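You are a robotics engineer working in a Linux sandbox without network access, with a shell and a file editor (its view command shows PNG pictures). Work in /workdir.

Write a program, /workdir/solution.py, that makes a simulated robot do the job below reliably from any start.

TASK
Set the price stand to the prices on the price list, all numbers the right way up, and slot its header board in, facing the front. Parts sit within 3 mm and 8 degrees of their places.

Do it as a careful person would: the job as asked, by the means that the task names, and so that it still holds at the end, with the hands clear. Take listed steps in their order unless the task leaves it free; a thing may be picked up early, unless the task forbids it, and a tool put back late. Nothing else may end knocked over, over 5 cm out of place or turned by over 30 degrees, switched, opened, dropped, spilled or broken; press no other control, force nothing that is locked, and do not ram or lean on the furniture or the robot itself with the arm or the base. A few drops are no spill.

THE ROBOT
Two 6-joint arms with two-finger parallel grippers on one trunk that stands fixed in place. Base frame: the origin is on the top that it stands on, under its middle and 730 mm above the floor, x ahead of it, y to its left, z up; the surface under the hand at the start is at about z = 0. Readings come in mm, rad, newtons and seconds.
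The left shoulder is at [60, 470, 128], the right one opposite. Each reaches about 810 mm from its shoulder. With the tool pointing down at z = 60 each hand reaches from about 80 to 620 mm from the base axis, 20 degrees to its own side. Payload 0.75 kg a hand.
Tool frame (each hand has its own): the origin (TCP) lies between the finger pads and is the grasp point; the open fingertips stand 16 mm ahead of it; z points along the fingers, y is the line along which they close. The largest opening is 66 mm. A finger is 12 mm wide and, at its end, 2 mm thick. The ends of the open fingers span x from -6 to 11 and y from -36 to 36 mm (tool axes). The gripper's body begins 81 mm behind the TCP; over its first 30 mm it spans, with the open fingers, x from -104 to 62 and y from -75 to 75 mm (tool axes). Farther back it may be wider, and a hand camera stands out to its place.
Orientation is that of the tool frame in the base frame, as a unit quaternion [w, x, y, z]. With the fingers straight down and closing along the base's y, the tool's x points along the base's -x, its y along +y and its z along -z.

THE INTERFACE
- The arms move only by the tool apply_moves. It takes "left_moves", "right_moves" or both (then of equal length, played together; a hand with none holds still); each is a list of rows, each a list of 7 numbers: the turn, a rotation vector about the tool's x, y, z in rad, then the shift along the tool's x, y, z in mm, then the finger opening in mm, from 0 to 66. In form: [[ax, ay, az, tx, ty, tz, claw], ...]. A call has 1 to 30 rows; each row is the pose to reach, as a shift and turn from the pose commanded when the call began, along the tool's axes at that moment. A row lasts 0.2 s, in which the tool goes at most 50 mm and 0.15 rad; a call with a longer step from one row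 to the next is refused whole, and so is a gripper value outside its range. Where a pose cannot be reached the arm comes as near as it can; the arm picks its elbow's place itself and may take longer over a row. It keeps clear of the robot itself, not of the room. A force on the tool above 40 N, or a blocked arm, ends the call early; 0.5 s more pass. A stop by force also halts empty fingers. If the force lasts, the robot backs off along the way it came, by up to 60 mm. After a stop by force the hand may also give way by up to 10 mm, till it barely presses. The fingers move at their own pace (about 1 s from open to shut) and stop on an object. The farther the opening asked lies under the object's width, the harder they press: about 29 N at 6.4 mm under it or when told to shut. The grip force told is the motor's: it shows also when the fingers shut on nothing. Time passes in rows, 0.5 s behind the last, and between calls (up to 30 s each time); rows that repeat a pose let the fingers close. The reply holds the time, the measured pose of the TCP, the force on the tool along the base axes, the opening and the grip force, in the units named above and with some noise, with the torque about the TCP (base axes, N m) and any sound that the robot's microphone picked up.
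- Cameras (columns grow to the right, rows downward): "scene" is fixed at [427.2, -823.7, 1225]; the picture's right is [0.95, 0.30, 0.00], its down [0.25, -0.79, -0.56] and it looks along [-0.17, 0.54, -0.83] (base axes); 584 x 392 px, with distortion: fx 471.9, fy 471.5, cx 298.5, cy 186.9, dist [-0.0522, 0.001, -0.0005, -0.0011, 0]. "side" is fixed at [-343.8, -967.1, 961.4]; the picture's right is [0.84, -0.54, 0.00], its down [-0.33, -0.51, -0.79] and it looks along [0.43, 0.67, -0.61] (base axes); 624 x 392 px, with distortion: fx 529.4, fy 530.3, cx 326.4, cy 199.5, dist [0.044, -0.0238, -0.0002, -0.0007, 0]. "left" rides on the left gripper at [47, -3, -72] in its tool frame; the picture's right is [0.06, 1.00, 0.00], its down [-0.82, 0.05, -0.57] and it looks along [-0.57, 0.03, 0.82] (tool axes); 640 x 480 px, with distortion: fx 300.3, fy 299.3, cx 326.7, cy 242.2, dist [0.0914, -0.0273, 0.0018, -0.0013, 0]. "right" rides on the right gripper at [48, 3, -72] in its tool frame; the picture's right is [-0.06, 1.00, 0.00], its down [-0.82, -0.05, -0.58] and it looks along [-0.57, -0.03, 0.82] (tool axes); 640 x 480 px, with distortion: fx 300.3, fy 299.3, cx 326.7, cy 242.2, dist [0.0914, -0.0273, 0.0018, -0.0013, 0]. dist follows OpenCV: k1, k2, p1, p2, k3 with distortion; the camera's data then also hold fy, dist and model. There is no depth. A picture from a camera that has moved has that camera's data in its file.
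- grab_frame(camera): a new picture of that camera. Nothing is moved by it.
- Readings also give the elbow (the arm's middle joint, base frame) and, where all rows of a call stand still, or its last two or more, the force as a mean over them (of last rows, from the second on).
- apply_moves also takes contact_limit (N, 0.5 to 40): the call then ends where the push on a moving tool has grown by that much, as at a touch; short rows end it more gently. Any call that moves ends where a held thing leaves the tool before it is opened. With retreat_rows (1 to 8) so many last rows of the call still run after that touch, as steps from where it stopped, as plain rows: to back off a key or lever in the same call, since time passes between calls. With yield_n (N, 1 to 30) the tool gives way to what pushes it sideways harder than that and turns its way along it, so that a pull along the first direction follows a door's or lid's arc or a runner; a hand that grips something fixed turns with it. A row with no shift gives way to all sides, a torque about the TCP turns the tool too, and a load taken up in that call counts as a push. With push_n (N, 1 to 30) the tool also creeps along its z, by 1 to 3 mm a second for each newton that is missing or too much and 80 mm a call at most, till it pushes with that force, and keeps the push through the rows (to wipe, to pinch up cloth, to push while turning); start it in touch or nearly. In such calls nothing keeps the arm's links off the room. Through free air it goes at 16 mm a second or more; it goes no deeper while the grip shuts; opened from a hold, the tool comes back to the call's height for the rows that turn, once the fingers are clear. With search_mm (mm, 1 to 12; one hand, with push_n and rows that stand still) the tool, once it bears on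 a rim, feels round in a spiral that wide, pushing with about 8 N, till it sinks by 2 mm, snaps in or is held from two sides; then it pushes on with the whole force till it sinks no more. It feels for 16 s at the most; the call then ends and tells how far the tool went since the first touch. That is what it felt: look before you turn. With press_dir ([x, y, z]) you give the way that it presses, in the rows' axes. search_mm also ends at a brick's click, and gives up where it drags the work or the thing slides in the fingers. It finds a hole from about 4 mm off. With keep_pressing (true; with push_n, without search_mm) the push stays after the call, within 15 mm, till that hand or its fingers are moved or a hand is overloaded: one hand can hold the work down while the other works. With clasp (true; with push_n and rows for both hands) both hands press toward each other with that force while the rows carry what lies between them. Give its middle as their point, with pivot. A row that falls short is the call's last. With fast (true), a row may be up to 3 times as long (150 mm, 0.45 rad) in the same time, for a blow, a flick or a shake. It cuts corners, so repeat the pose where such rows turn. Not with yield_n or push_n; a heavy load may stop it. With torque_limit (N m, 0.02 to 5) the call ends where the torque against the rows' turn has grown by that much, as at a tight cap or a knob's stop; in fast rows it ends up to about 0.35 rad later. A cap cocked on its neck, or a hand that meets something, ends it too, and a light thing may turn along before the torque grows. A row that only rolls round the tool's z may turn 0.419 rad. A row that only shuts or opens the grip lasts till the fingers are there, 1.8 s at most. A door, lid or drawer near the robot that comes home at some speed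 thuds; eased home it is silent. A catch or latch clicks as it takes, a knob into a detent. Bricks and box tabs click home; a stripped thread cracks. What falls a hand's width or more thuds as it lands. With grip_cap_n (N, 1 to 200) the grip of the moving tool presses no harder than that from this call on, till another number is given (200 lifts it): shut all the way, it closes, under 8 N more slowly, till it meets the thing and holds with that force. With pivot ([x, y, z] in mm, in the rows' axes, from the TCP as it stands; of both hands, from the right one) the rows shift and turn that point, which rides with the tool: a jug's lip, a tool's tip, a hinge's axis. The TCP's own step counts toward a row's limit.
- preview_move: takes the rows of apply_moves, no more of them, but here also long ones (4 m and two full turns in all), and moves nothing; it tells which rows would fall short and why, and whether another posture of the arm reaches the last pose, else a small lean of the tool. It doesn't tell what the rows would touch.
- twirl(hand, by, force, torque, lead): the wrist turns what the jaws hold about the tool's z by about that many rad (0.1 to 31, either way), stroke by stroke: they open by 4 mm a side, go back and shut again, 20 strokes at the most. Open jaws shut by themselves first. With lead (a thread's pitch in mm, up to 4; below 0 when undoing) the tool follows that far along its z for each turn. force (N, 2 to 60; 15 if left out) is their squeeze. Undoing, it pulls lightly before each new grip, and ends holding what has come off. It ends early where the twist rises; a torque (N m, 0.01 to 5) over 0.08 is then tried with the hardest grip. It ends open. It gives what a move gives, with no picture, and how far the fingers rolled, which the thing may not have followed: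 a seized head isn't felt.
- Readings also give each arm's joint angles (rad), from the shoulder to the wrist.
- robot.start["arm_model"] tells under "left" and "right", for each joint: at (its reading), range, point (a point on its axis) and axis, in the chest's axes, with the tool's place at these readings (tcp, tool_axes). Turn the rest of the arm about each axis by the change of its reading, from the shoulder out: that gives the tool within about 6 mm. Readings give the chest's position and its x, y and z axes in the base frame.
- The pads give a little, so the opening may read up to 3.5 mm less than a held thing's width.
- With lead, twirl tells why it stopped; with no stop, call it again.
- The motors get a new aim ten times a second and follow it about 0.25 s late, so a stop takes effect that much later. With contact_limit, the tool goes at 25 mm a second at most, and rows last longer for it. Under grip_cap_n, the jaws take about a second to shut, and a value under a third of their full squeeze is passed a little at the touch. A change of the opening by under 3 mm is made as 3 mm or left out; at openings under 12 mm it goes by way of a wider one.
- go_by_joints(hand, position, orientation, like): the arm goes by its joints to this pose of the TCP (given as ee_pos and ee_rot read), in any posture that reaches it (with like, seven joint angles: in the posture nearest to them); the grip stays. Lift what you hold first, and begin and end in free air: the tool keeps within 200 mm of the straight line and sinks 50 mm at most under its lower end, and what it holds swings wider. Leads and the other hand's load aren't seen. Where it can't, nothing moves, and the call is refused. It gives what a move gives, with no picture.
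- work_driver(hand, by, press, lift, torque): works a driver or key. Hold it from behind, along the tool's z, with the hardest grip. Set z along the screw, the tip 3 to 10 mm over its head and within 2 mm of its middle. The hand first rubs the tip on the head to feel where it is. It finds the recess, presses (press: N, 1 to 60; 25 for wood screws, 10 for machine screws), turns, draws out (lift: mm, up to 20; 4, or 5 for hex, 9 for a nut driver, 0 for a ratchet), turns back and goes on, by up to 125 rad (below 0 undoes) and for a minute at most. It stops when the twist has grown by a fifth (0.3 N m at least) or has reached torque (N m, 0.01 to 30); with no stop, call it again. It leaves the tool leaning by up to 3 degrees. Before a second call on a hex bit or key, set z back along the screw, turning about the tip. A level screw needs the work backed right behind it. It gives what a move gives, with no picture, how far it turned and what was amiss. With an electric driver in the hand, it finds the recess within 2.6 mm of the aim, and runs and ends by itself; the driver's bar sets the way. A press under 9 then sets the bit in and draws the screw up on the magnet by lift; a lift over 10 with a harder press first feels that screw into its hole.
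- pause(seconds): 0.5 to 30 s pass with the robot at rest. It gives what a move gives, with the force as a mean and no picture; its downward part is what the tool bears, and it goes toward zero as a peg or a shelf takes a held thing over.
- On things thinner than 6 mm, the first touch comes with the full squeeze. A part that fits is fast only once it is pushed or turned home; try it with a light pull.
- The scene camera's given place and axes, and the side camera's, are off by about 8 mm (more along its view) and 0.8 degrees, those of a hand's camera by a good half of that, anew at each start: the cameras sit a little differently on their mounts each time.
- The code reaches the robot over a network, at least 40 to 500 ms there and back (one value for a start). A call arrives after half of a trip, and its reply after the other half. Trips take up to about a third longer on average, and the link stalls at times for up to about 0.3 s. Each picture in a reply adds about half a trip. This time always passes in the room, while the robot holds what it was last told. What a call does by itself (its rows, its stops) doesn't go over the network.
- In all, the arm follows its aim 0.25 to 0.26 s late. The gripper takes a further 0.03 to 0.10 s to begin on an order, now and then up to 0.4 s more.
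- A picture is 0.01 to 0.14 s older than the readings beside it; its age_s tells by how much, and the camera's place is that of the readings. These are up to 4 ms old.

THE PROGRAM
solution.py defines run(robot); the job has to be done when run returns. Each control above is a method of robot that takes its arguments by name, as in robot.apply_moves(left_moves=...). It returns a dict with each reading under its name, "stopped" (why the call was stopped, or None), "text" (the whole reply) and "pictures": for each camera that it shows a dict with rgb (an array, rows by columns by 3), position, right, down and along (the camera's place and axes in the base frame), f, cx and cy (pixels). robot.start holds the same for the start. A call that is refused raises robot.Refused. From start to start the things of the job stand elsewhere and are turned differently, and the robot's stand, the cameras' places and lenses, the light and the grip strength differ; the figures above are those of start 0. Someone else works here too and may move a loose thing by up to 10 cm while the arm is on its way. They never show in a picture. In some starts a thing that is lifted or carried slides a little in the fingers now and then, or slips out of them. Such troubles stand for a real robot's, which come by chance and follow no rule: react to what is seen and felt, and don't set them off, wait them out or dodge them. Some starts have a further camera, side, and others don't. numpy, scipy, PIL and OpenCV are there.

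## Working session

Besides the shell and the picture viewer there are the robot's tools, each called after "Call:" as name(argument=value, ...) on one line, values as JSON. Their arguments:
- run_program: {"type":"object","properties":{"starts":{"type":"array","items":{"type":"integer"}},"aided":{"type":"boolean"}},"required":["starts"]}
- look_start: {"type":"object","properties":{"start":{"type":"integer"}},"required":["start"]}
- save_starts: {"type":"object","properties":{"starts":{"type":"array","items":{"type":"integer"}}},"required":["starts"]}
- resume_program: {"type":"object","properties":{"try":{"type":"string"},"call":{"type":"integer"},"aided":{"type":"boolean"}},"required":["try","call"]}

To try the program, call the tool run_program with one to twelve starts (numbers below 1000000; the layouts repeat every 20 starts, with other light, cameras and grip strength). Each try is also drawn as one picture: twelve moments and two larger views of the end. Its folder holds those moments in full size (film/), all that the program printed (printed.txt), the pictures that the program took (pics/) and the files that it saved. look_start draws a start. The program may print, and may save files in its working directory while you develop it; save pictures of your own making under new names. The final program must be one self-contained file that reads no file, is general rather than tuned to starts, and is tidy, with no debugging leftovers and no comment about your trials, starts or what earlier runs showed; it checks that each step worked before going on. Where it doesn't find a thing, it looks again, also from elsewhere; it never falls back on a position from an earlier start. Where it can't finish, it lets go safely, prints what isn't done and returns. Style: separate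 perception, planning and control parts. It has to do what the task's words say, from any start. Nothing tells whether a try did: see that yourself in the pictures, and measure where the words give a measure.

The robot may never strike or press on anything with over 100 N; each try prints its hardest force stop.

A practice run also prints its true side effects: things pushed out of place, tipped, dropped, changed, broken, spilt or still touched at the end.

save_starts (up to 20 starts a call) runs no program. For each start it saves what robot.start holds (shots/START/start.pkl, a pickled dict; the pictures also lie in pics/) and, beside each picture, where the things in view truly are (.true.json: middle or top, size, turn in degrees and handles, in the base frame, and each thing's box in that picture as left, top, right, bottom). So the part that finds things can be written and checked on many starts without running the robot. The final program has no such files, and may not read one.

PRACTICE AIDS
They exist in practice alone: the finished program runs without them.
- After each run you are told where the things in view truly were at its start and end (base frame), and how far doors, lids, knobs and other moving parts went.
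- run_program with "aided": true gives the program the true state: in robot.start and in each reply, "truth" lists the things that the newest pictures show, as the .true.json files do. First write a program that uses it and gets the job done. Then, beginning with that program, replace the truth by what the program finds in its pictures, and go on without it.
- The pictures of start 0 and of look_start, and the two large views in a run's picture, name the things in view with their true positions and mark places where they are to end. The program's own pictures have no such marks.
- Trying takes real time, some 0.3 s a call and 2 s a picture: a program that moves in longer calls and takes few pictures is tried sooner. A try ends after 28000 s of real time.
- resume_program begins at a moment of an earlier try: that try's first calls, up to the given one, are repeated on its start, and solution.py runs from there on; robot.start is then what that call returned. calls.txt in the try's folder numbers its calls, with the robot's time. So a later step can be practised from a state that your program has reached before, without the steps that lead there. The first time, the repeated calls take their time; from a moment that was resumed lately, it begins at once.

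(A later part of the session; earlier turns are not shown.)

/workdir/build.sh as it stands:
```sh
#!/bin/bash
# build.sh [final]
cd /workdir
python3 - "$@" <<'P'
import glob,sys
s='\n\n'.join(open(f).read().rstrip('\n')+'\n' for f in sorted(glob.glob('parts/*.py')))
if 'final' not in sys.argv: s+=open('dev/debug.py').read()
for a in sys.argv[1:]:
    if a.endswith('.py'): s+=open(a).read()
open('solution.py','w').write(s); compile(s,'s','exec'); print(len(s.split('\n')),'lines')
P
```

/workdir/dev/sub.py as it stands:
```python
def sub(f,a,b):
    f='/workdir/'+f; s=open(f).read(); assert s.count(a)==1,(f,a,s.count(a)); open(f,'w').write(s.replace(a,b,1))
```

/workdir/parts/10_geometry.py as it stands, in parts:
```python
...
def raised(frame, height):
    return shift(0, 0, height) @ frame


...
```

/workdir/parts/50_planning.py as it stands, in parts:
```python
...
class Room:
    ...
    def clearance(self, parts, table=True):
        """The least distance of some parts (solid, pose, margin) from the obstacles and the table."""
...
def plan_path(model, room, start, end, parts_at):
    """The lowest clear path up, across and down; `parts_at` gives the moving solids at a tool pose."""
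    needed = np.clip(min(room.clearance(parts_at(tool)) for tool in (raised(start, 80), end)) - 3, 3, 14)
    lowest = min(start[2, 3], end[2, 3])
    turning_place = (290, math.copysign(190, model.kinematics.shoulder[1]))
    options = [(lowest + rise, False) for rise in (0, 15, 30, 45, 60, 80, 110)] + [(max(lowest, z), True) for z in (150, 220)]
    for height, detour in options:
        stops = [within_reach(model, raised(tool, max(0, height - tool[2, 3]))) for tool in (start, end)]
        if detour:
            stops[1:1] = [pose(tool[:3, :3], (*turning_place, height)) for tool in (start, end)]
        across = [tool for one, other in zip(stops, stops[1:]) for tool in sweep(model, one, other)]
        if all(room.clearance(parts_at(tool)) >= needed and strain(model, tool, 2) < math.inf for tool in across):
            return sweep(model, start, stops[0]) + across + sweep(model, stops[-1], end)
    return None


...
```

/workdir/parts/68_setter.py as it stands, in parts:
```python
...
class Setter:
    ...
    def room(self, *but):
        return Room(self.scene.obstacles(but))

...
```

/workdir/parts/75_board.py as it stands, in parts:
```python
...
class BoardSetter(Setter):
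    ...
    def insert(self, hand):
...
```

```bash
cd /workdir && python3 - <<'E'
import sys; sys.path.insert(0,'dev')
from sub import sub
sub('parts/50_planning.py','''    needed = np.clip(min(room.clearance(parts_at(tool)) for tool in (raised(start, 80), end)) - 3, 3, 14)''','''    ample = np.clip(min(room.clearance(parts_at(tool)) for tool in (raised(start, 80), end)) - 3, 3, 14)''')
sub('parts/50_planning.py','''    for height, detour in options:
''','''    for needed, (height, detour) in [*itertools.product([ample], options), *itertools.product([ample / 2], options[5:])]:
''')
E
cat parts/00_head.py; cat parts/75_board.py parts/55_handover.py
```

```text
"""Sets a price stand to the prices on the price list and slots its header board in.

Lengths are in mm and angles in rad. Poses are 4x4 matrices in the base frame unless
their name says otherwise.
"""
import copy
import itertools
import math
from contextlib import suppress
from dataclasses import dataclass, field
from functools import cache, cached_property

import cv2
import numpy as np
from numpy.linalg import norm
from scipy.ndimage import binary_opening
from scipy.optimize import linear_sum_assignment
from scipy.spatial.transform import Rotation
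# ======================================================================
# The job: slotting the header board in
# ======================================================================

class BoardSetter(Setter):
    """Brings the header board into its slot, with the free hand's camera looking on."""

    HOLDS, LEAVING_GAPS = FACE_HOLDS + EDGE_HOLDS, PINCHING

    def __init__(self, worker):
        super().__init__(worker)
        self.lost_at = None

    @property
    def seat(self):
        return self.scene.stand @ STAND.seat(SLOT)

    def undone(self):
        return [] if SLOT in self.scene.seated else [f"the {BOARD.NAME}"]

    def watch(self, hand, places, doubt):
        """Has a free hand photograph the board's face near one of some places, and returns the Fit or None."""
        worker, scene, place = self.worker, self.scene, places[0]
        for side in [None] * (hand not in worker.parked) + [0, 35, -35, 60, -60]:
            with suppress(Setback):
                if side is not None:
                    sight = place[:3, :3] @ turn((0, 0, side * DEG)) @ (0, 0.85, -0.53)
                    worker.face(hand, carry(place, (0, 0, 25)), sight, 250, (0, 0.05, 1))
                worker.look(hand)
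                for guess in places:
                    if fit := scene.track(BOARD, scene.views(1)[0], guess, doubt + spread(1, 3), (24, 16, 10, 6, 3, 2)):
                        return fit
        return None

    def along_top(self, place, doubt, reaches):
        """The board's place, corrected sideways by its upper edge in the latest picture; None if it isn't there."""
        view = self.scene.views(1)[0]
        fit = self.scene.track(BOARD_TOP, view, place, doubt + spread(0.3, 0.5), reaches)
        if fit is None:
            return None
        unsure = spread_about(shift(0, 0, BOARD.HEIGHT), (10, 10, 0.1), (30, 0.1, 30))
        return blend(place, doubt, view.camera @ fit.seen_as, fit.information_with(unsure))[0]

    def from_hold(self, hold, place, doubt, reaches):
        """The board's place as the camera of a hand at or near a hold last saw it; None if it isn't there."""
        if by_faces(hold):
            return self.along_top(place, doubt, reaches)
        place, _, fit = refit_stray(self.scene.views(1)[0], BOARD.all_edges, place, doubt + spread_about(hold.tool, 3, 3),
                                    self.scene.solids([BOARD]), (30, 20, 12, 6, 3, 2))
        return place if len(fit.agreeing) >= 15 and fit.share > 0.5 else None

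    def measure_load(self, hand):
        """Finds how the board lies in the hand, and returns the stand's place as seen from
        that hand; None unless both cameras see the stand."""
        scene, load = self.scene, hand.load
        looseness = 1 if by_faces(load.hold) else 10
        doubt = spread_about(load.pad, (0.3 * looseness, 10, 0.5 * looseness), (6, 0.4 * looseness, 6))
        fit = self.watch(self.worker.other(hand), [hand.tool @ load.in_hand @ slide for slide in load.slides(18, 18)], doubt)
        if fit is None:
            raise Setback("the board's face can't be seen")
        from_other = inverse(scene.views(1)[0].camera @ fit.seen_as)
        stands = [scene.stand_as_last_seen()]
        self.worker.look(hand)
        stands.append(scene.stand_as_last_seen())
        linked = all(stand is not None for stand in stands)
        seen = stands[1] @ inverse(from_other @ stands[0]) if linked else inverse(from_other)
        unsure = (spread_about(shift(0, 0, 37), (3, 0.2, 1), 0.4 if linked else 3)
                  + doubt_of(fit.seen_as, spread(0, (0, 0, 5))))
        place, doubt = blend(hand.tool @ load.in_hand, doubt, seen, fit.information_with(unsure))
        better = self.from_hold(load.hold, place, doubt, (6, 3, 2))
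        load.in_hand = inverse(hand.tool) @ (place if better is None else better)
        return stands[1] if linked else None

    def straddle(self, hand, place, grip, way):
        """Comes from the direction `way` to a hold on the board, and pinches it."""
        self.worker.travel(hand, shift(*50 * way) @ place @ grip.hold.tool, grip.opening)
        self.worker.look(hand)
        sightings = (self.from_hold(grip.hold, place @ shift(0, aside), spread((0.5, 0.5, 3), (4, 5, 2)), (20, 12, 6, 3, 2))
                     for aside in (0, -10, 10))
        place = next((seen for seen in sightings if seen is not None), None)
        if place is None:
            raise Setback("the board has gone")
        tool = place @ grip.hold.tool
        hand.follow([shift(*distance * way) @ tool for distance in (45, 40)])
        if hand.follow([shift(*distance * way) @ tool for distance in (30, 20, 10, 0)], contact_limit=15):
            hand.steer(tool)
        if close(hand.tool, tool, 4, 3):
            hand.set_fingers(0)
        if not max(grip.hold.width - 4, 2.5) < hand.width < grip.hold.width + 1.5:
            self.withdraw(hand, grip.opening, way)
            raise Setback("the board wasn't gripped")
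        in_hand = inverse(grip.hold.tool)
        in_hand[[0, 2], 3] = (inverse(hand.tool) @ place)[[0, 2], 3]
        hand.load = Load(BOARD, in_hand, hand.width)

    @staticmethod
    def withdraw(hand, opening, way):
        hand.set_fingers(opening)
        hand.follow([shift(*distance * way) @ hand.tool for distance in (4, 15, 30, 45, 55)])

    def plan(self, takes):
        """A Transfer to the slot, to a hand that can slot the board in, or else just to the other hand."""
        room = self.room(BOARD)
        leaves = self.grips(room, self.seat, PINCHING)
        anyhow = [Grip(model, hold, astride(hold), -hold.cost) for model in self.worker.models for hold in FACE_HOLDS]
        direct = direct_transfer(takes, leaves)
        plan = leaves and (direct if direct and direct.cost < 4 else
                           handed_transfer(room, takes, leaves) or direct or handed_transfer(room, takes, anyhow))
        if not plan:
            raise Stuck("the board or its slot is out of reach")
        return plan

    def find_in_holder(self):
        worker, scene = self.worker, self.scene
        worker.look_at(carry(scene.board, (0, 0, 35)), unit(scene.board[:3, 1] - UP), 230)
        if scene.as_last_seen(scene.fixtures[BOARD]) is None:
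            worker.locate(BOARD, scene.board[:3, 3])

    def find_fallen(self):
        """Looks from several sides where the board was lost, and then toward its holder and its slot."""
        worker, scene = self.worker, self.scene
        scene.unmap_board()
        for near in [self.lost_at] + [between(self.lost_at, end, part) for part in (0.4, 0.8)
                                      for end in (scene.holder_place, self.seat)]:
            point, yaw = np.array([*near[:2, 3], 45]), yaw_of(near)
            count = sum(worker.look_at(point, turn((0, 0, yaw + angle * DEG)) @ (0, 0.64, -0.77), 280, (0, -0.25, 1))
                        for angle in (-50, 0, 50, 180))
            scene.map_fallen_board(point, yaw, max(count, 2))
            if scene.board is not None:
                self.lost_at = scene.board
                return
        raise Stuck("the board has fallen and isn't to be seen")

    def take(self):
        """Picks the board up, unless it sits in its slot, and gets it into a hand that can slot it in."""
        worker, scene = self.worker, self.scene
        (self.find_in_holder if self.lost_at is None else self.find_fallen)()
        if close(scene.board, self.seat, 4, 2.5):
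            scene.unmap_board()
            scene.seated[SLOT] = BOARD
            return
        room = self.room(BOARD)
        plan = self.plan(self.grips(room, scene.board, PINCHING) or self.grips(room, scene.board, (*PINCHING, 7), strict=False))
        hand, tool = worker.hand_of(plan.take), scene.board @ plan.take.hold.tool
        self.tried.append((hand.model, tool))
        worker.park(worker.other(hand))
        self.straddle(hand, scene.board, plan.take, way_up(tool))
        scene.unmap_board()
        hand.rise(35)
        if plan.via is not None:
            self.hand_over(hand, plan)

    def hand_over(self, hand, plan):
        worker, other = self.worker, self.worker.other(hand)
        worker.go(hand, plan.via @ inverse(hand.load.in_hand))
        with suppress(Setback):
            self.measure_load(hand)
        place = hand.tool @ hand.load.in_hand
        self.straddle(other, place, plan.leave, -(place @ plan.leave.hold.tool)[:3, 2])
        self.withdraw(hand, astride(hand.load.hold), -hand.tool[:3, 2])
        worker.park(hand)

    def insert(self, hand):
        worker, scene = self.worker, self.scene
        worker.go(hand, raised(scene.stand @ STAND.SLOT_MOUTH, 32) @ hand.load.hold.tool)
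        for _ in range(12):
            stand = self.measure_load(hand)
            if stand is None:
                hand.rise(40)
                worker.locate(STAND, scene.stand[:3, 3])
                return
            mouth, seat, place = stand @ STAND.SLOT_MOUTH, stand @ STAND.seat(SLOT), hand.tool @ hand.load.in_hand
            grip = self.leaving(hand, seat)
            if grip is None or not close(place, mouth, 50, 15):
                break
            if close(place, seat, 3, 2):
                self.let_go(hand, grip.opening)
                self.inspect(worker.other(hand))
                return
            if place[2, 3] > mouth[2, 3] + 15:
                hand.home_in(mouth @ inverse(hand.load.in_hand), 6)
            elif place[2, 3] > mouth[2, 3] + 1 and close(place, mouth, 12, 1):
                hand.steer(raised(mouth, 2) @ inverse(hand.load.in_hand))
                if not self.sink(hand, mouth, STAND.SLOT_DEPTH):
                    hand.rise(30)
            else:
                hand.rise(35)
        raise Setback("the board didn't go in")

    def inspect(self, hand):
        """The board counts as seated if a free hand sees it so, and else as lost."""
        scene = self.scene
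        fit = self.watch(hand, [self.seat], spread(2, 3))
        stand = scene.stand_as_last_seen()
        if fit and stand is not None:
            seat, seen = stand @ STAND.seat(SLOT), scene.views(1)[0].camera @ fit.seen_as
            information = fit.information_with(doubt_of(fit.seen_as, spread(0, (0, 0, 5))))
            if close(seen, seat, 10, 6) and close(blend(seat, spread((0.5, 5, 0.3), (2, 0.4, 5)), seen, information)[0], seat, 2.5, 3):
                scene.seated[SLOT] = BOARD
                return
        self.lost_at = self.seat

    def put_aside(self, hand):
        """Lowers the board into its holder again, or else onto the bare table, and lets go."""
        room, spots = self.room(), self.scene.table.bare_spots()
        rests = [np.eye(4)] + [pose(turn((side * math.pi / 2, 0, 0)), 7 * UP) for side in (-1, 1)]
        on_table = (flat_pose(x, y, yaw) @ rest for rest in rests for x, y in spots for yaw in np.arange(0, 360, 45) * DEG)
        for place in itertools.chain((self.scene.holder_place @ flat_pose(0, 0, yaw) for yaw in (0, math.pi)),
                                     (place for place in on_table
                                      if room.clearance([(BOARD.solid, place, 0.0)], table=False) > 20)):
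            if grip := self.leaving(hand, place, room):
                tool = place @ hand.load.hold.tool
                self.worker.go(hand, raised(tool, 45))
                hand.home_in(tool, 14)
                hand.feel_down(tool, (2.5, 4))
                self.let_go(hand, grip.opening)
                return

    def run(self):
        for _ in range(12):
            if SLOT in self.scene.seated:
                return
            hand = next((hand for hand in self.worker.hands if hand.load), None)
            try:
                if hand is None:
                    self.take()
                elif self.leaving(hand, self.seat):
                    self.insert(hand)
                else:
                    self.hand_over(hand, self.plan([Grip(hand.model, hand.load.hold, 0.0, 0.0)]))
            except Setback:
                continue
            except Dropped as drop:
                self.lost_at = drop.place
        raise Stuck("too many steps have failed")
# ======================================================================
# Planning: holding the board, and passing it from hand to hand
# ======================================================================

def clear_of_board(tool):
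    return Room([(BOARD.solid, np.eye(4))], ()).clearance([(solid, tool, 0.0) for solid in HAND_BODY], table=False) > 6


FACE_HOLDS = [Hold(tool, 2 * BOARD.HALF_THICKNESS, (x / 70) ** 2)
              for x, flip, lean in grid((0, -30, 30, -55, 55), (0, math.pi), np.arange(-50, 51, 10) * DEG)
              if clear_of_board(tool := shift(x, 0, 40) @ downward(flip, lean) @ shift(-PAD_MIDDLE, 0, -11))]
EDGE_HOLDS = [Hold(pose(turn((side * math.pi / 2 + roll, 0, 0)), BOARD.solid.middle + (x, 0, 0))
                   @ shift(0, 0, -depth - 25 * abs(math.sin(roll))) @ downward(flip, lean) @ shift(-PAD_MIDDLE, 0, -TIP_REACH),
                   50 * math.cos(roll) + 5 * abs(math.sin(roll)), 3 - depth / 4 + 2 * abs(roll))
              for side, roll, x, depth, flip, lean in grid((-1, 1), (0, -0.33, 0.33), (-71, 71), (1, 3.5, 6), (0, math.pi),
                                                           np.arange(-30, 31, 15) * DEG)]
PINCHING = (25, 13)


def by_faces(hold):
    return hold.width < 4 * BOARD.HALF_THICKNESS


def astride(hold):
    """The opening with which a hand comes to a hold on the board in free air, or leaves it."""
    return min(hold.width + PINCHING[0], OPEN)


def backed(tool, distance):
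    return tool @ shift(0, 0, -distance)


def hands_fit(giving, taking):
    """Whether two hands have room side by side at their holds, also while they come and go."""
    return all(Room([part[:2] for part in hand_solids(backed(giving.tool, one), astride(giving))], ())
               .clearance(hand_solids(backed(taking.tool, other), astride(taking)), table=False) > 22
               for one, other in ((0, 0), (50, 0), (0, 50)))


def handed_transfer(room, takes, leaves):
    """The best way to pass the board in the air, at `via`, to a hand that can slot it in."""
    vias = np.array([flat_pose(x, y, yaw * DEG, z) @ twist(np.array([roll * DEG, 0, 0, 0, 0, 0]))
                     @ twist(np.array([0, pitch * DEG, 0, 0, 0, 0])) for x, y, z, yaw, roll, pitch in
                     grid((260, 330), (-70, 0, 70), (130, 170), np.arange(0, 360, 30), (-45, 0, 45), (-25, 0, 25))])
    costs = {grip: rough_cost(grip.model, vias @ grip.hold.tool) for grip in takes + leaves}
    pairs = [(take.cost + 2 * leave.cost + (costs[take] + costs[leave]).min() / 2, take, leave)
             for take in takes for leave in leaves if take.model is not leave.model]
    for cost, take, leave in sorted(pairs, key=lambda pair: pair[0]):
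        if cost == math.inf or not hands_fit(take.hold, leave.hold):
            continue
        for via in vias[np.argsort(costs[take] + costs[leave])[:60]]:
            tools = [(grip, via @ grip.hold.tool) for grip in (take, leave)]
            if all(strain(grip.model, backed(tool, back)) < 0.7 for grip, tool in tools for back in (0, 60)):
                one, other = (hand_solids(tool, astride(grip.hold)) + [forearm_solid(grip.model, tool)] for grip, tool in tools)
                if min(room.clearance(one + other + [(BOARD.solid, via, 0.0)]),
                       Room([part[:2] for part in one]).clearance(other)) > 18:
                    return Transfer(take, leave, cost, via)
    return None
```

```bash
cd /workdir && ./build.sh
```

```text
2889 lines
```

Call:
run_program(starts=[603,605,606,607,612,613,614,615,616,617,618,619])

```text
start 603: the program ran to its end; ended at 729 s after 301 calls; force stops 0; side effects: none; picture: runs/026_start603/film.png
truly, at the start (base frame, mm): price stand middle [336.0, 52.0, 28.0], turned -79.0 degrees; number two block middle [176.0, -160.0, 16.0], turned -122.0 degrees; number seven block middle [402.0, -104.0, 16.0], turned -2.0 degrees; number zero block middle [231.0, -217.0, 16.0], turned -88.0 degrees; number three block middle [169.0, 281.0, 16.0], turned -46.0 degrees; number two block middle [170.0, 196.0, 16.0], turned -171.0 degrees; number zero block middle [167.0, -67.0, 16.0], turned 18.0 degrees; number eight block middle [319.0, 227.0, 16.0], turned -81.0 degrees; number six block middle [262.0, 214.0, 16.0], turned 47.0 degrees; number zero block middle [206.0, 375.0, 16.0], turned 0.0 degrees; number one block middle [327.0, -236.0, 16.0], turned -8.0 degrees; number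 zero block middle [443.0, 227.0, 16.0], turned 174.0 degrees; number eight block middle [292.0, -132.0, 16.0], turned -128.0 degrees; number zero block middle [444.0, -115.0, 16.0], turned -113.0 degrees; header board middle [427.0, -226.0, 39.0], turned -98.0 degrees; number nine block middle [345.0, -115.0, 16.0], turned -89.0 degrees
truly, at the end (base frame, mm): price stand middle [336.0, 52.0, 28.0], turned -79.0 degrees; number two block middle [255.0, 29.0, 25.0], turned -79.0 degrees; number seven block middle [260.0, -2.0, 25.0], turned -79.0 degrees; number zero block middle [408.0, -6.0, 52.0], turned -79.0 degrees; number three block middle [301.0, 37.0, 34.0], turned -79.0 degrees; number two block middle [307.0, 7.0, 34.0], turned -79.0 degrees; number zero block middle [396.0, 55.0, 52.0], turned -79.0 degrees; number eight block middle [401.0, 25.0, 52.0], turned -80.0 degrees; number six block middle [354.0, 16.0, 43.0], turned -80.0 degrees; number zero block middle [313.0, -23.0, 34.0], turned -79.0 degrees; number one block middle [390.0, 86.0, 52.0], turned -79.0 degrees; number zero block middle [360.0, -14.0, 43.0], turned -79.0 degrees; number eight block middle [348.0, 46.0, 43.0], turned -79.0 degrees; number zero block middle [266.0, -32.0, 25.0], turned -80.0 degrees; header board middle [430.0, 71.0, 75.0], turned -79.0 degrees; white bonbon middle [300.0, -417.0, 14.0], turned -89.0 degrees

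start 605: the simulator could not run this start; take another

start 606: the program ran to its end; ended at 670 s after 287 calls; force stops 0; side effects: none; picture: runs/026_start606/film.png
truly, at the start (base frame, mm): price stand middle [343.0, 0.0, 28.0], turned -102.0 degrees; number two block middle [133.0, -284.0, 16.0], turned -105.0 degrees; number seven block middle [299.0, -226.0, 16.0], turned 2.0 degrees; number zero block middle [189.0, -271.0, 16.0], turned -105.0 degrees; number three block middle [389.0, 310.0, 16.0], turned -60.0 degrees; number two block middle [286.0, 180.0, 16.0], turned 139.0 degrees; number zero block middle [113.0, -96.0, 16.0], turned 0.0 degrees; number eight block middle [453.0, 176.0, 16.0], turned -88.0 degrees; number six block middle [180.0, 152.0, 16.0], turned -18.0 degrees; number zero block middle [101.0, 269.0, 16.0], turned 19.0 degrees; number one block middle [163.0, -120.0, 16.0], turned -18.0 degrees; number zero block middle [398.0, 235.0, 16.0], turned -168.0 degrees; number eight block middle [173.0, -59.0, 16.0], turned -60.0 degrees; number zero block middle [354.0, -227.0, 16.0], turned -110.0 degrees; header board middle [436.0, -272.0, 39.0], turned -89.0 degrees; number nine block middle [345.0, -165.0, 16.0], turned -89.0 degrees
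truly, at the end (base frame, mm): price stand middle [343.0, 0.0, 28.0], turned -102.0 degrees; number two block middle [259.0, 9.0, 25.0], turned -101.0 degrees; number seven block middle [252.0, -22.0, 25.0], turned -101.0 degrees; number zero block middle [246.0, -52.0, 25.0], turned -102.0 degrees; number three block middle [306.0, -1.0, 34.0], turned -102.0 degrees; number two block middle [299.0, -31.0, 34.0], turned -102.0 degrees; number zero block middle [387.0, -80.0, 52.0], turned -102.0 degrees; number eight block middle [394.0, -50.0, 52.0], turned -102.0 degrees; number six block middle [346.0, -40.0, 43.0], turned -101.0 degrees; number zero block middle [341.0, -71.0, 43.0], turned -102.0 degrees; number one block middle [406.0, 10.0, 52.0], turned -102.0 degrees; number zero block middle [399.0, -20.0, 52.0], turned -102.0 degrees; number eight block middle [352.0, -10.0, 43.0], turned -102.0 degrees; number zero block middle [293.0, -61.0, 34.0], turned -102.0 degrees; header board middle [438.0, -19.0, 75.0], turned -102.0 degrees; white bonbon middle [300.0, -411.0, 14.0], turned -81.0 degrees

start 607: the program ran to its end; ended at 852 s after 313 calls; force stops 0; side effects: none; picture: runs/026_start607/film.png
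truly, at the start (base frame, mm): price stand middle [345.0, 5.0, 28.0], turned 171.0 degrees; number two block middle [177.0, -250.0, 16.0], turned -118.0 degrees; number seven block middle [285.0, -216.0, 16.0], turned 22.0 degrees; number zero block middle [300.0, -325.0, 16.0], turned -61.0 degrees; number three block middle [360.0, 276.0, 16.0], turned -87.0 degrees; number two block middle [156.0, 34.0, 16.0], turned 160.0 degrees; number zero block middle [172.0, -73.0, 16.0], turned 23.0 degrees; number eight block middle [351.0, 164.0, 16.0], turned -95.0 degrees; number six block middle [113.0, 81.0, 16.0], turned 40.0 degrees; number zero block middle [179.0, 296.0, 16.0], turned 42.0 degrees; number one block middle [240.0, -230.0, 16.0], turned 14.0 degrees; number zero block middle [347.0, 213.0, 16.0], turned 138.0 degrees; number eight block middle [193.0, -153.0, 16.0], turned -78.0 degrees; number zero block middle [330.0, -227.0, 16.0], turned -96.0 degrees; header board middle [422.0, -240.0, 39.0], turned -100.0 degrees; number nine block middle [345.0, -165.0, 16.0], turned -89.0 degrees
truly, at the end (base frame, mm): price stand middle [345.0, 6.0, 28.0], turned 171.0 degrees; number two block middle [350.0, 91.0, 25.0], turned 172.0 degrees; number seven block middle [320.0, 95.0, 25.0], turned 171.0 degrees; number zero block middle [288.0, 100.0, 25.0], turned 171.0 degrees; number three block middle [343.0, 44.0, 34.0], turned 172.0 degrees; number two block middle [313.0, 48.0, 34.0], turned 171.0 degrees; number zero block middle [282.0, 53.0, 34.0], turned 171.0 degrees; number eight block middle [298.0, -46.0, 52.0], turned 172.0 degrees; number six block middle [305.0, 1.0, 43.0], turned 172.0 degrees; number zero block middle [267.0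, -42.0, 52.0], turned 171.0 degrees; number one block middle [359.0, -56.0, 52.0], turned 171.0 degrees; number zero block middle [329.0, -52.0, 52.0], turned 171.0 degrees; number eight block middle [336.0, -4.0, 43.0], turned 171.0 degrees; number zero block middle [274.0, 5.0, 43.0], turned 171.0 degrees; header board middle [330.0, -89.0, 75.0], turned 172.0 degrees; white bonbon middle [300.0, -411.0, 14.0], turned -81.0 degrees

start 612: the program ran to its end; ended at 986 s after 371 calls; force stops 0; side effects: none; picture: runs/026_start612/film.png
truly, at the start (base frame, mm): price stand middle [363.0, 64.0, 28.0], turned -95.0 degrees; number two block middle [144.0, -181.0, 16.0], turned -64.0 degrees; number seven block middle [165.0, -91.0, 16.0], turned 36.0 degrees; number zero block middle [258.0, -226.0, 16.0], turned -75.0 degrees; number three block middle [279.0, 355.0, 16.0], turned -64.0 degrees; number two block middle [400.0, 224.0, 16.0], turned 150.0 degrees; number zero block middle [212.0, -45.0, 16.0], turned 17.0 degrees; number eight block middle [348.0, 232.0, 16.0], turned -76.0 degrees; number six block middle [125.0, 123.0, 16.0], turned 46.0 degrees; number zero block middle [97.0, 241.0, 16.0], turned -33.0 degrees; number one block middle [243.0, -160.0, 16.0], turned -24.0 degrees; number zero block middle [290.0, 231.0, 16.0], turned -165.0 degrees; number eight block middle [290.0, -135.0, 16.0], turned -127.0 degrees; number zero block middle [302.0, -83.0, 16.0], turned -90.0 degrees; header board middle [434.0, -215.0, 39.0], turned -122.0 degrees; number four block middle [285.0, 275.0, 16.0], turned -2.0 degrees
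truly, at the end (base frame, mm): price stand middle [364.0, 64.0, 28.0], turned -95.0 degrees; number two block middle [324.0, 29.0, 34.0], turned -95.0 degrees; number seven block middle [275.0, 33.0, 25.0], turned -95.0 degrees; number zero block middle [416.0, -10.0, 52.0], turned -94.0 degrees; number three block middle [326.0, 59.0, 34.0], turned -95.0 degrees; number two block middle [278.0, 63.0, 25.0], turned -95.0 degrees; number zero block middle [321.0, -2.0, 34.0], turned -95.0 degrees; number eight block middle [419.0, 20.0, 52.0], turned -95.0 degrees; number six block middle [371.0, 25.0, 43.0], turned -95.0 degrees; number zero block middle [273.0, 2.0, 25.0], turned -94.0 degrees; number one block middle [424.0, 83.0, 52.0], turned -95.0 degrees; number zero block middle [422.0, 51.0, 52.0], turned -95.0 degrees; number eight block middle [373.0, 55.0, 43.0], turned -95.0 degrees; number zero block middle [369.0, -6.0, 43.0], turned -95.0 degrees; header board middle [459.0, 56.0, 75.0], turned -95.0 degrees; white bonbon middle [300.0, -417.0, 14.0], turned -89.0 degrees

start 613: the program ran to its end; ended at 640 s after 276 calls; force stops 0; side effects: none; picture: runs/026_start613/film.png
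truly, at the start (base frame, mm): price stand middle [344.0, 3.0, 28.0], turned -77.0 degrees; number two block middle [111.0, -152.0, 16.0], turned -90.0 degrees; number seven block middle [292.0, -241.0, 16.0], turned -12.0 degrees; number zero block middle [173.0, -241.0, 16.0], turned -71.0 degrees; number three block middle [369.0, 295.0, 16.0], turned -97.0 degrees; number two block middle [270.0, 175.0, 16.0], turned 152.0 degrees; number zero block middle [153.0, -113.0, 16.0], turned -10.0 degrees; number eight block middle [348.0, 172.0, 16.0], turned -51.0 degrees; number six block middle [205.0, 171.0, 16.0], turned 36.0 degrees; number zero block middle [296.0, 305.0, 16.0], turned -27.0 degrees; number one block middle [125.0, -204.0, 16.0], turned -13.0 degrees; number zero block middle [391.0, 219.0, 16.0], turned 174.0 degrees; number eight block middle [210.0, -181.0, 16.0], turned -111.0 degrees; number zero block middle [381.0, -220.0, 16.0], turned -106.0 degrees; header board middle [435.0, -257.0, 39.0], turned -90.0 degrees; number nine block middle [345.0, -165.0, 16.0], turned -89.0 degrees
truly, at the end (base frame, mm): price stand middle [345.0, 3.0, 28.0], turned -77.0 degrees; number two block middle [317.0, -44.0, 34.0], turned -77.0 degrees; number seven block middle [270.0, -54.0, 25.0], turned -77.0 degrees; number zero block middle [277.0, -84.0, 25.0], turned -78.0 degrees; number three block middle [310.0, -13.0, 34.0], turned -79.0 degrees; number two block middle [264.0, -23.0, 25.0], turned -77.0 degrees; number zero block middle [404.0, 8.0, 52.0], turned -77.0 degrees; number eight block middle [357.0, -2.0, 43.0], turned -78.0 degrees; number six block middle [364.0, -33.0, 43.0], turned -77.0 degrees; number zero block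 middle [324.0, -74.0, 34.0], turned -77.0 degrees; number one block middle [397.0, 38.0, 52.0], turned -77.0 degrees; number zero block middle [417.0, -52.0, 52.0], turned -77.0 degrees; number eight block middle [411.0, -22.0, 52.0], turned -78.0 degrees; number zero block middle [371.0, -63.0, 43.0], turned -77.0 degrees; header board middle [438.0, 24.0, 75.0], turned -78.0 degrees; white bonbon middle [300.0, -411.0, 14.0], turned -81.0 degrees

start 614: the simulator could not run this start; take another

start 615: the program ran to its end; ended at 107 s after 41 calls; force stops 0; side effects: none; picture: runs/026_start615/film.png
truly, at the start (base frame, mm): price stand middle [264.0, -6.0, 28.0], turned -78.0 degrees; number two block middle [354.0, -312.0, 16.0], turned -66.0 degrees; number seven block middle [277.0, -230.0, 16.0], turned -14.0 degrees; number zero block middle [190.0, -270.0, 16.0], turned -103.0 degrees; number three block middle [390.0, 175.0, 16.0], turned -61.0 degrees; number two block middle [271.0, 158.0, 16.0], turned 174.0 degrees; number zero block middle [242.0, -178.0, 16.0], turned 0.0 degrees; number eight block middle [435.0, 130.0, 16.0], turned -62.0 degrees; number six block middle [169.0, 178.0, 16.0], turned 14.0 degrees; number zero block middle [285.0, 318.0, 16.0], turned 35.0 degrees; number one block middle [191.0, -190.0, 16.0], turned 2.0 degrees; number zero block middle [323.0, 269.0, 16.0], turned 169.0 degrees; number eight block middle [298.0, -175.0, 16.0], turned -99.0 degrees; number zero block middle [351.0, -224.0, 16.0], turned -110.0 degrees; header board middle [458.0, -271.0, 39.0], turned -107.0 degrees; number nine block middle [345.0, -165.0, 16.0], turned -89.0 degrees
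truly, at the end (base frame, mm): price stand middle [264.0, -6.0, 28.0], turned -78.0 degrees; number two block middle [354.0, -312.0, 16.0], turned -66.0 degrees; number seven block middle [277.0, -230.0, 16.0], turned -14.0 degrees; number zero block middle [190.0, -270.0, 16.0], turned -103.0 degrees; number three block middle [390.0, 175.0, 16.0], turned -61.0 degrees; number two block middle [271.0, 158.0, 16.0], turned 174.0 degrees; number zero block middle [242.0, -178.0, 16.0], turned 0.0 degrees; number eight block middle [435.0, 130.0, 16.0], turned -62.0 degrees; number six block middle [169.0, 178.0, 16.0], turned 14.0 degrees; number zero block middle [285.0, 318.0, 16.0], turned 35.0 degrees; number one block middle [191.0, -190.0, 16.0], turned 2.0 degrees; number zero block middle [323.0, 269.0, 16.0], turned 169.0 degrees; number eight block middle [298.0, -175.0, 16.0], turned -99.0 degrees; number zero block middle [351.0, -224.0, 16.0], turned -110.0 degrees; header board middle [458.0, -271.0, 39.0], turned -107.0 degrees; white bonbon middle [300.0, -411.0, 14.0], turned -81.0 degrees
Stopped because the prices can't be read. Not done: all prices, the header board.

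start 616: the program ran to its end; ended at 701 s after 300 calls; force stops 0; side effects: none; picture: runs/026_start616/film.png
truly, at the start (base frame, mm): price stand middle [299.0, -13.0, 28.0], turned -99.0 degrees; number two block middle [132.0, -253.0, 16.0], turned -102.0 degrees; number seven block middle [281.0, -216.0, 16.0], turned 12.0 degrees; number zero block middle [182.0, -257.0, 16.0], turned -64.0 degrees; number three block middle [394.0, 189.0, 16.0], turned -49.0 degrees; number two block middle [291.0, 153.0, 16.0], turned -172.0 degrees; number zero block middle [138.0, -123.0, 16.0], turned 3.0 degrees; number eight block middle [469.0, 155.0, 16.0], turned -123.0 degrees; number six block middle [169.0, 162.0, 16.0], turned -26.0 degrees; number zero block middle [318.0, 345.0, 16.0], turned 27.0 degrees; number one block middle [249.0, -283.0, 16.0], turned -9.0 degrees; number zero block middle [399.0, 144.0, 16.0], turned -157.0 degrees; number eight block middle [206.0, -171.0, 16.0], turned -125.0 degrees; number zero block middle [464.0, -91.0, 16.0], turned -115.0 degrees; header board middle [418.0, -271.0, 39.0], turned -104.0 degrees; number four block middle [285.0, 225.0, 16.0], turned -2.0 degrees
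truly, at the end (base frame, mm): price stand middle [299.0, -13.0, 28.0], turned -99.0 degrees; number two block middle [214.0, -8.0, 25.0], turned -99.0 degrees; number seven block middle [209.0, -39.0, 25.0], turned -99.0 degrees; number zero block middle [252.0, -76.0, 34.0], turned -99.0 degrees; number three block middle [261.0, -16.0, 34.0], turned -99.0 degrees; number two block middle [256.0, -46.0, 34.0], turned -99.0 degrees; number zero block middle [356.0, -30.0, 52.0], turned -99.0 degrees; number eight block middle [309.0, -23.0, 43.0], turned -99.0 degrees; number six block middle [304.0, -53.0, 43.0], turned -99.0 degrees; number zero block middle [346.0, -92.0, 52.0], turned -98.0 degrees; number one block middle [361.0, 0.0, 52.0], turned -100.0 degrees; number zero block middle [299.0, -84.0, 43.0], turned -98.0 degrees; number eight block middle [351.0, -61.0, 52.0], turned -99.0 degrees; number zero block middle [204.0, -69.0, 25.0], turned -99.0 degrees; header board middle [394.0, -28.0, 75.0], turned -99.0 degrees; white bonbon middle [300.0, -411.0, 14.0], turned -81.0 degrees

start 617: the program ran to its end; ended at 788 s after 311 calls; force stops 0; side effects: none; picture: runs/026_start617/film.png
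truly, at the start (base frame, mm): price stand middle [327.0, 6.0, 28.0], turned 169.0 degrees; number two block middle [138.0, -291.0, 16.0], turned -86.0 degrees; number seven block middle [148.0, -197.0, 16.0], turned 20.0 degrees; number zero block middle [276.0, -330.0, 16.0], turned -60.0 degrees; number three block middle [411.0, 216.0, 16.0], turned -50.0 degrees; number two block middle [292.0, 172.0, 16.0], turned 169.0 degrees; number zero block middle [285.0, -232.0, 16.0], turned -18.0 degrees; number eight block middle [365.0, 171.0, 16.0], turned -82.0 degrees; number six block middle [144.0, 110.0, 16.0], turned -14.0 degrees; number zero block middle [270.0, 280.0, 16.0], turned -21.0 degrees; number one block middle [140.0, -120.0, 16.0], turned 11.0 degrees; number zero block middle [361.0, 257.0, 16.0], turned 163.0 degrees; number eight block middle [264.0, -153.0, 16.0], turned -110.0 degrees; number zero block middle [369.0, -261.0, 16.0], turned -99.0 degrees; header board middle [426.0, -260.0, 39.0], turned -89.0 degrees; number nine block middle [345.0, -165.0, 16.0], turned -89.0 degrees
truly, at the end (base frame, mm): price stand middle [327.0, 6.0, 28.0], turned 169.0 degrees; number two block middle [295.0, 50.0, 34.0], turned 169.0 degrees; number seven block middle [306.0, 97.0, 25.0], turned 169.0 degrees; number zero block middle [256.0, 9.0, 43.0], turned 169.0 degrees; number three block middle [327.0, 43.0, 34.0], turned 169.0 degrees; number two block middle [336.0, 90.0, 25.0], turned 169.0 degrees; number zero block middle [266.0, 56.0, 34.0], turned 169.0 degrees; number eight block middle [277.0, -45.0, 52.0], turned 169.0 degrees; number six block middle [286.0, 3.0, 43.0], turned 169.0 degrees; number zero block middle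 [247.0, -39.0, 52.0], turned 169.0 degrees; number one block middle [338.0, -56.0, 52.0], turned 169.0 degrees; number zero block middle [308.0, -50.0, 52.0], turned 169.0 degrees; number eight block middle [316.0, -4.0, 43.0], turned 169.0 degrees; number zero block middle [275.0, 103.0, 25.0], turned 169.0 degrees; header board middle [308.0, -88.0, 75.0], turned 169.0 degrees; white bonbon middle [300.0, -411.0, 14.0], turned -81.0 degrees

start 618: the simulator could not run this start; take another

start 619: the program ran to its end; ended at 860 s after 320 calls; force stops 0; side effects: none; picture: runs/026_start619/film.png
truly, at the start (base frame, mm): price stand middle [280.0, -110.0, 28.0], turned -81.0 degrees; number two block middle [335.0, -368.0, 16.0], turned -90.0 degrees; number seven block middle [292.0, -307.0, 16.0], turned 13.0 degrees; number zero block middle [177.0, -277.0, 16.0], turned -66.0 degrees; number three block middle [329.0, 233.0, 16.0], turned -45.0 degrees; number two block middle [387.0, 101.0, 16.0], turned -163.0 degrees; number zero block middle [119.0, -201.0, 16.0], turned 0.0 degrees; number eight block middle [279.0, 47.0, 16.0], turned -114.0 degrees; number six block middle [199.0, 75.0, 16.0], turned 20.0 degrees; number zero block middle [255.0, 239.0, 16.0], turned 3.0 degrees; number one block middle [114.0, -291.0, 16.0], turned -6.0 degrees; number zero block middle [332.0, 62.0, 16.0], turned 141.0 degrees; number eight block middle [239.0, -289.0, 16.0], turned -107.0 degrees; number zero block middle [441.0, -242.0, 16.0], turned -89.0 degrees; header board middle [406.0, -373.0, 39.0], turned -95.0 degrees; header holder middle [406.0, -373.0, 9.0], turned -95.0 degrees
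truly, at the end (base frame, mm): price stand middle [281.0, -111.0, 28.0], turned -81.0 degrees; number two block middle [250.0, -155.0, 34.0], turned -81.0 degrees; number seven block middle [202.0, -162.0, 25.0], turned -81.0 degrees; number zero block middle [340.0, -109.0, 52.0], turned -82.0 degrees; number three block middle [245.0, -124.0, 34.0], turned -81.0 degrees; number two block middle [198.0, -131.0, 25.0], turned -81.0 degrees; number zero block middle [350.0, -171.0, 52.0], turned -82.0 degrees; number eight block middle [292.0, -117.0, 43.0], turned -81.0 degrees; number six block middle [297.0, -148.0, 43.0], turned -82.0 degrees; number zero block middle [207.0, -192.0, 25.0], turned -81.0 degrees; number one block middle [335.0, -79.0, 52.0], turned -81.0 degrees; number zero block middle [255.0, -185.0, 34.0], turned -82.0 degrees; number eight block middle [345.0, -141.0, 52.0], turned -81.0 degrees; number zero block middle [302.0, -178.0, 43.0], turned -81.0 degrees; header board middle [376.0, -96.0, 75.0], turned -81.0 degrees; white bonbon middle [300.0, -511.0, 14.0], turned -81.0 degrees
```

```bash
cd /workdir && sed -n '/find price stand/,$p' runs/026_start615/log.txt | cut -c1-170; cat parts/37_list.py
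```

```text
 30   69.1   < find price stand = True cpu3.8
 30   69.1   < find price list = True cpu1.8
 30   69.1     < map_anew header board P(463.6,-266.5,7.3 yaw-106.9 tilt0.7) = <header board P(463.6,-266.5,8.0 yaw-106.9 tilt0.0)> 
 30   69.1   < find header board = True cpu1.3
 30   69.1 < survey = None cpu16.5
 30   69.1 > read_prices
 30   69.1   > look_at [563.6, 90.8, 124.7] [0.9, -0.0, -0.5] 330 [0 0.15 1]
 31   84.5     . follow l P(328.0,80.0,223.9 yaw180.0 tilt160.0) err [-0.2, -0.1, -1.2] 0.52 F [-5.0, 11.0, -4.0] w 66.00
 32   84.5     PIC 12 left
 32   84.5       sees price stand 3 slip [-0.1, 0.0, 0.0] [-0.2, -0.1, -0.3]
 32   84.5   < look_at = True 
 32   84.5   > look_at [564.3, 160.8, 124.7] [0.9, -0.0, -0.5] 330 [0 0.15 1]
 33   88.2     . follow l P(328.7,150.0,223.9 yaw180.0 tilt160.0) err [-1.2, -0.4, 1.4] 0.42 F [5.0, -10.0, 3.0] w 66.00
 34   88.2     PIC 13 left
 34   88.2       sees price stand 3 slip [-0.0, 0.0, -0.0] [0.0, 0.3, -0.6]
 34   88.2   < look_at = True 
 34   88.2   > look_at [562.6, -9.2, 124.7] [0.9, -0.0, -0.5] 330 [0 0.15 1]
 35   92.2     . follow l P(323.1,33.0,204.3 yaw150.0 tilt148.4) err [-2.3, -0.3, -2.3] 0.45 F [-6.0, 15.0, -4.0] w 66.00
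 36   92.2     PIC 14 left
 36   92.2       sees price stand slip [-0.2, 0.1, 0.1] [0.5, -0.1, -0.1]
 36   92.2   < look_at = True 
 36   92.2   > look_at [209.5, 57.1, 30.0] [-0.0, -0.0, -1.0] 220
 37   96.1     . follow l P(225.8,47.6,178.0 yaw150.0 tilt170.0) err [-0.4, -0.3, -0.8] 0.28 F [6.0, -14.0, 3.0] w 66.00
 38   96.1     PIC 15 left
 38   96.1       sees price stand 4 2 slip [-0.0, -0.2, -0.1] [-0.2, -0.5, 0.2]
 38   96.1   < look_at = True cpu1.0
 38   96.1   > look_at [258.3, 68.3, 29.9] [-0.0, -0.0, -1.0] 220
 39  100.2     . follow l P(274.6,58.8,177.9 yaw150.0 tilt170.0) err [-0.1, 0.5, -1.3] 0.30 F [-8.0, 12.0, -4.0] w 66.00
 40  100.2     PIC 16 left
 40  100.2       sees price stand slip [0.0, -0.0, 0.0] [-0.5, 0.1, -0.3]
 40  100.2   < look_at = True 
 40  100.2   !!! Stuck the prices can't be read
 41  107.3 . follow l P(285.0,400.0,210.0 yaw90.0 tilt180.0) err [-0.0, 0.7, 1.8] 0.34 F [6.0, -4.0, 3.0] w 66.00
 41  107.3 END cpu 20.87
# ======================================================================
# Perception: the price list and the header board
# ======================================================================

def flattened(sights, frame, size, step):
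    """The ink on a rectangle that lies round the origin of `frame`, from 0 to 1 and upright,
    taken from the sight (view, seen_as) that shows all of it best; None if none does."""
    xs, ys = (np.arange(-length / 2, length / 2, step) for length in size)
    points = grid(xs, -ys, [0]).reshape(len(xs), len(ys), 3).swapaxes(0, 1)
    options = [(view, view.project(carry(seen_as @ frame, points))) for view, seen_as in sights]
    options = [(view, pixels) for view, pixels in options if view.shows(pixels).all()]
    if not options:
        return None
    view, pixels = max(options, key=lambda option: np.linalg.svd(
        [np.diff(option[1], axis=axis).mean((0, 1)) for axis in (0, 1)], compute_uv=False)[1])
    shade = sample(view.smooth, pixels)[..., 1]
    return np.clip(1 - shade / np.percentile(shade, 85), 0, 1)


def signature(ink, size):
    """An inked figure cut out and scaled to a standard size, and its width over its height."""
    x, y, width, height = cv2.boundingRect((ink > 0.5 * ink.max()).astype(np.uint8))
    figure = cv2.resize(ink[y:y + height, x:x + width], size, interpolation=cv2.INTER_AREA)
    return standardised(cv2.GaussianBlur(figure, (0, 0), 0.8).ravel()), width / height


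def likeness(one, other):
    return one[0] @ other[0] - 0.5 * abs(math.log(one[1] / other[1]))


class PriceList(Shape):
    """The leaning card. Its frame lies on the table under its lower edge, y to the back;
    on its SHEET, y runs up the card."""

    NAME = "price list"
    HALF_WIDTH, LENGTH, LEAN = 210.5, 301.0, 30 * DEG
    SHEET = pose(turn((math.pi / 2 - LEAN, 0, 0))) @ shift(0, 4, 0)
    FACE = np.array([-0.87, 0, 0.5])
    LINES, RULE = (211.5, 168.0, 124.5, 81.0), 241.8
    DIGIT_COLUMNS, NAME_MIDDLE, NAME_SIZE = (105.5, 82.5, 59.5, 36.5), -97.0, (172.0, 40.0)

    def __init__(self):
        across, up, face = self.SHEET[:3, :3].T
        corners = carry(self.SHEET, [(x * self.HALF_WIDTH, y, 0) for y in (0, self.LENGTH) for x in (-1, 1)])
        strokes = [(-180, self.RULE, 180, self.RULE, 40)] + [(x, y - 10, x, y + 2, 3) for y in self.LINES
                                                             for x in (160.8, 171.2)]
        self.edges = Edges(rectangle(corners[0], corners[1] - corners[0], corners[2] - corners[0], 12, 1, RED)
                           + [(*carry(self.SHEET, [(x0, y0, 0), (x1, y1, 0)]), count, STROKE, np.zeros(3), -GREEN, [face])
                              for x0, y0, x1, y1, count in strokes])
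        prices = grid(self.DIGIT_COLUMNS[:3], self.LINES, [0])
        words = np.vstack([grid([-165, -145, -125, 140, 163], self.LINES, [0]), grid([-160, -100, -20], [268], [0])])
        self.probes = carry(self.SHEET, np.vstack([prices, words])).round()
        self.probe_weights = np.repeat([2.0, -1.0], [len(prices), len(words)])
        self.solid = Solid(*([low, high, high * (1, 1.5, 0)] for low, high in zip(corners[:2], corners[2:])))
        self.solids = [self.solid]
        self.digits = []
        for loops in DIGIT_OUTLINES:
            canvas = np.zeros((240, 240), np.float32)
            cv2.fillPoly(canvas, [np.round(loop * (10, -10.8) + 120).astype(np.int32) for loop in loops], 1)
            self.digits.append(signature(canvas, (14, 20)))

    def evidence(self, view):
        """Red print on white counts for, black print against."""
        ground = cv2.morphologyEx(view.smooth, cv2.MORPH_CLOSE, np.ones((21, 21))) / view.white
        white = (ground[..., 1] > 60) & (ground[..., 2] > 0.85 * ground[..., 0])
        ink = (view.smooth[..., 1] < 0.65 * ground[..., 1]) & white
        return cv2.GaussianBlur(ink * np.where(view.redness > 0.15, 1, -1).astype(np.float32), (0, 0), 4)

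    def proves(self, fit):
        rule = self.edges.kind == STROKE
        return fit.share > 0.6 and len(fit.agreeing) >= 50 and rule[fit.agreeing].sum() >= 20

    def name(self, sights, line):
        ink = flattened(sights, self.SHEET @ shift(self.NAME_MIDDLE, line), self.NAME_SIZE, 1.0)
        return None if ink is None or ink.max() < 0.3 else signature(ink, (60, 14))

    def price(self, sights, line):
        """A line's digits from the units up; None unless all are clear."""
        digits = []
        for column in self.DIGIT_COLUMNS:
            ink = flattened(sights, self.SHEET @ shift(column, line), (23, 40), 0.5)
            if ink is None:
                return None
            if (ink > 0.3).mean() < 0.08:
                break
            figure = signature(ink, (14, 20))
            scores = np.array([likeness(figure, digit) for digit in self.digits])
            if scores.max() < max(0.7, np.sort(scores)[-2] + 0.04):
                return None
            digits.append(int(scores.argmax()))
        return digits or None


def read_prices(list_sights, stand_sights):
    """The digit for each hole (row, column), by matching the stand's labels to the list's
    names; None unless everything could be read."""
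    names = [LIST.name(list_sights, line) for line in LIST.LINES]
    prices = [LIST.price(list_sights, line) for line in LIST.LINES]
    labels = [flattened(stand_sights, STAND.label(row), np.subtract(STAND.LABEL, 4), 0.4) for row in range(STAND.ROWS)]
    if any(item is None for item in names + prices + labels):
        return None
    scores = np.array([[likeness(signature(label, (60, 14)), name) for name in names] for label in labels])
    rows, lines = linear_sum_assignment(-scores)
    if scores[rows, lines].min() < 0.45:
        return None
    return {(int(row), column): digit for row, line in zip(rows, lines) for column, digit in enumerate(prices[line])}


class Board(Shape):
    """The header board. Its frame lies in the foot of its tab, y to the back."""

    NAME = "header board"
    HALF_LENGTH, HALF_THICKNESS, HEIGHT, TAB_HALF_LENGTH, TAB_HEIGHT = 80.0, 2.5, 62.0, 60.0, 12.0
    REST_HEIGHT = 8.0

    def __init__(self):
        length, thickness = self.HALF_LENGTH, self.HALF_THICKNESS
        self.solid = Solid.box((-length, -thickness, self.TAB_HEIGHT), (length, thickness, self.HEIGHT))
        self.tab = Solid.box((-self.TAB_HALF_LENGTH, -thickness, 0), (self.TAB_HALF_LENGTH, thickness, self.TAB_HEIGHT))
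        self.solids = [self.solid, self.tab]
        self.holder = Solid.box((-75, -25, -self.REST_HEIGHT), (75, 25, 10))
        sheet = rectangle((2.2 - length, -thickness - 0.2, self.TAB_HEIGHT + 2.2), (155.6, 0, 0), (0, 0, 45.6), 4, 1, GREEN)
        self.edges = Edges(sheet + [(a, b, max(2, round(math.dist(a, b) / 6)), OUTLINE, one + other, GREEN, [one, other])
                                    for a, b, one, other in self.solid.ridges() if max(a[2], b[2]) > self.TAB_HEIGHT])
        ridges = self.solid.ridges() + [ridge for ridge in self.tab.ridges() if ridge[0][2] == 0]
        self.all_edges = Edges(sheet + [(a, b, max(1, round(math.dist(a, b) / 6)), OUTLINE, np.zeros(3), GREEN, [one, other])
                                        for a, b, one, other in ridges if not a[2] == b[2] == self.TAB_HEIGHT], 0.5)
        self.cream_facets = self.solid.facets[2:3]
        self.wooden_facets = np.vstack([np.delete(self.solid.facets, (0, 2), 0), np.delete(self.tab.facets, 1, 0)])
        face, foot = grid(np.linspace(-72, 72, 9), [-3], [18, 37, 56]), grid(np.linspace(-70, 70, 9), [-16], [10])
        self.probes, self.probe_weights = np.vstack([face, foot]), np.repeat([1.0, -2.0], [len(face), len(foot)])

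    def evidence(self, view):
        return view.creaminess - view.woodness

    def proves(self, fit):
        sides = np.bincount(self.edges.group[fit.agreeing], minlength=4)[:4]
        sheet = (self.edges.kind[fit.visible] == PRINTED).sum()
        return sides.sum() > 0.8 * sheet and sides[:2].min() >= 12 and sides[2:].max() >= 6


class BoardTop(Shape):
    """The board's upper edge: all of it that a camera sees whose fingers straddle it."""

    def __init__(self):
        self.solids = BOARD.solids
        corner = np.array([-BOARD.HALF_LENGTH, -BOARD.HALF_THICKNESS, BOARD.HEIGHT])
        self.edges = Edges(rectangle(corner, corner * (-2, 0, 0), corner * (0, -2, 0), 2.5, -1, WOOD_SHADE))

    def proves(self, fit):
        return fit.share > 0.6 and np.bincount(self.edges.group[fit.agreeing], minlength=2)[:2].min() >= 10


LIST, BOARD = PriceList(), Board()
BOARD_TOP = BoardTop()
```

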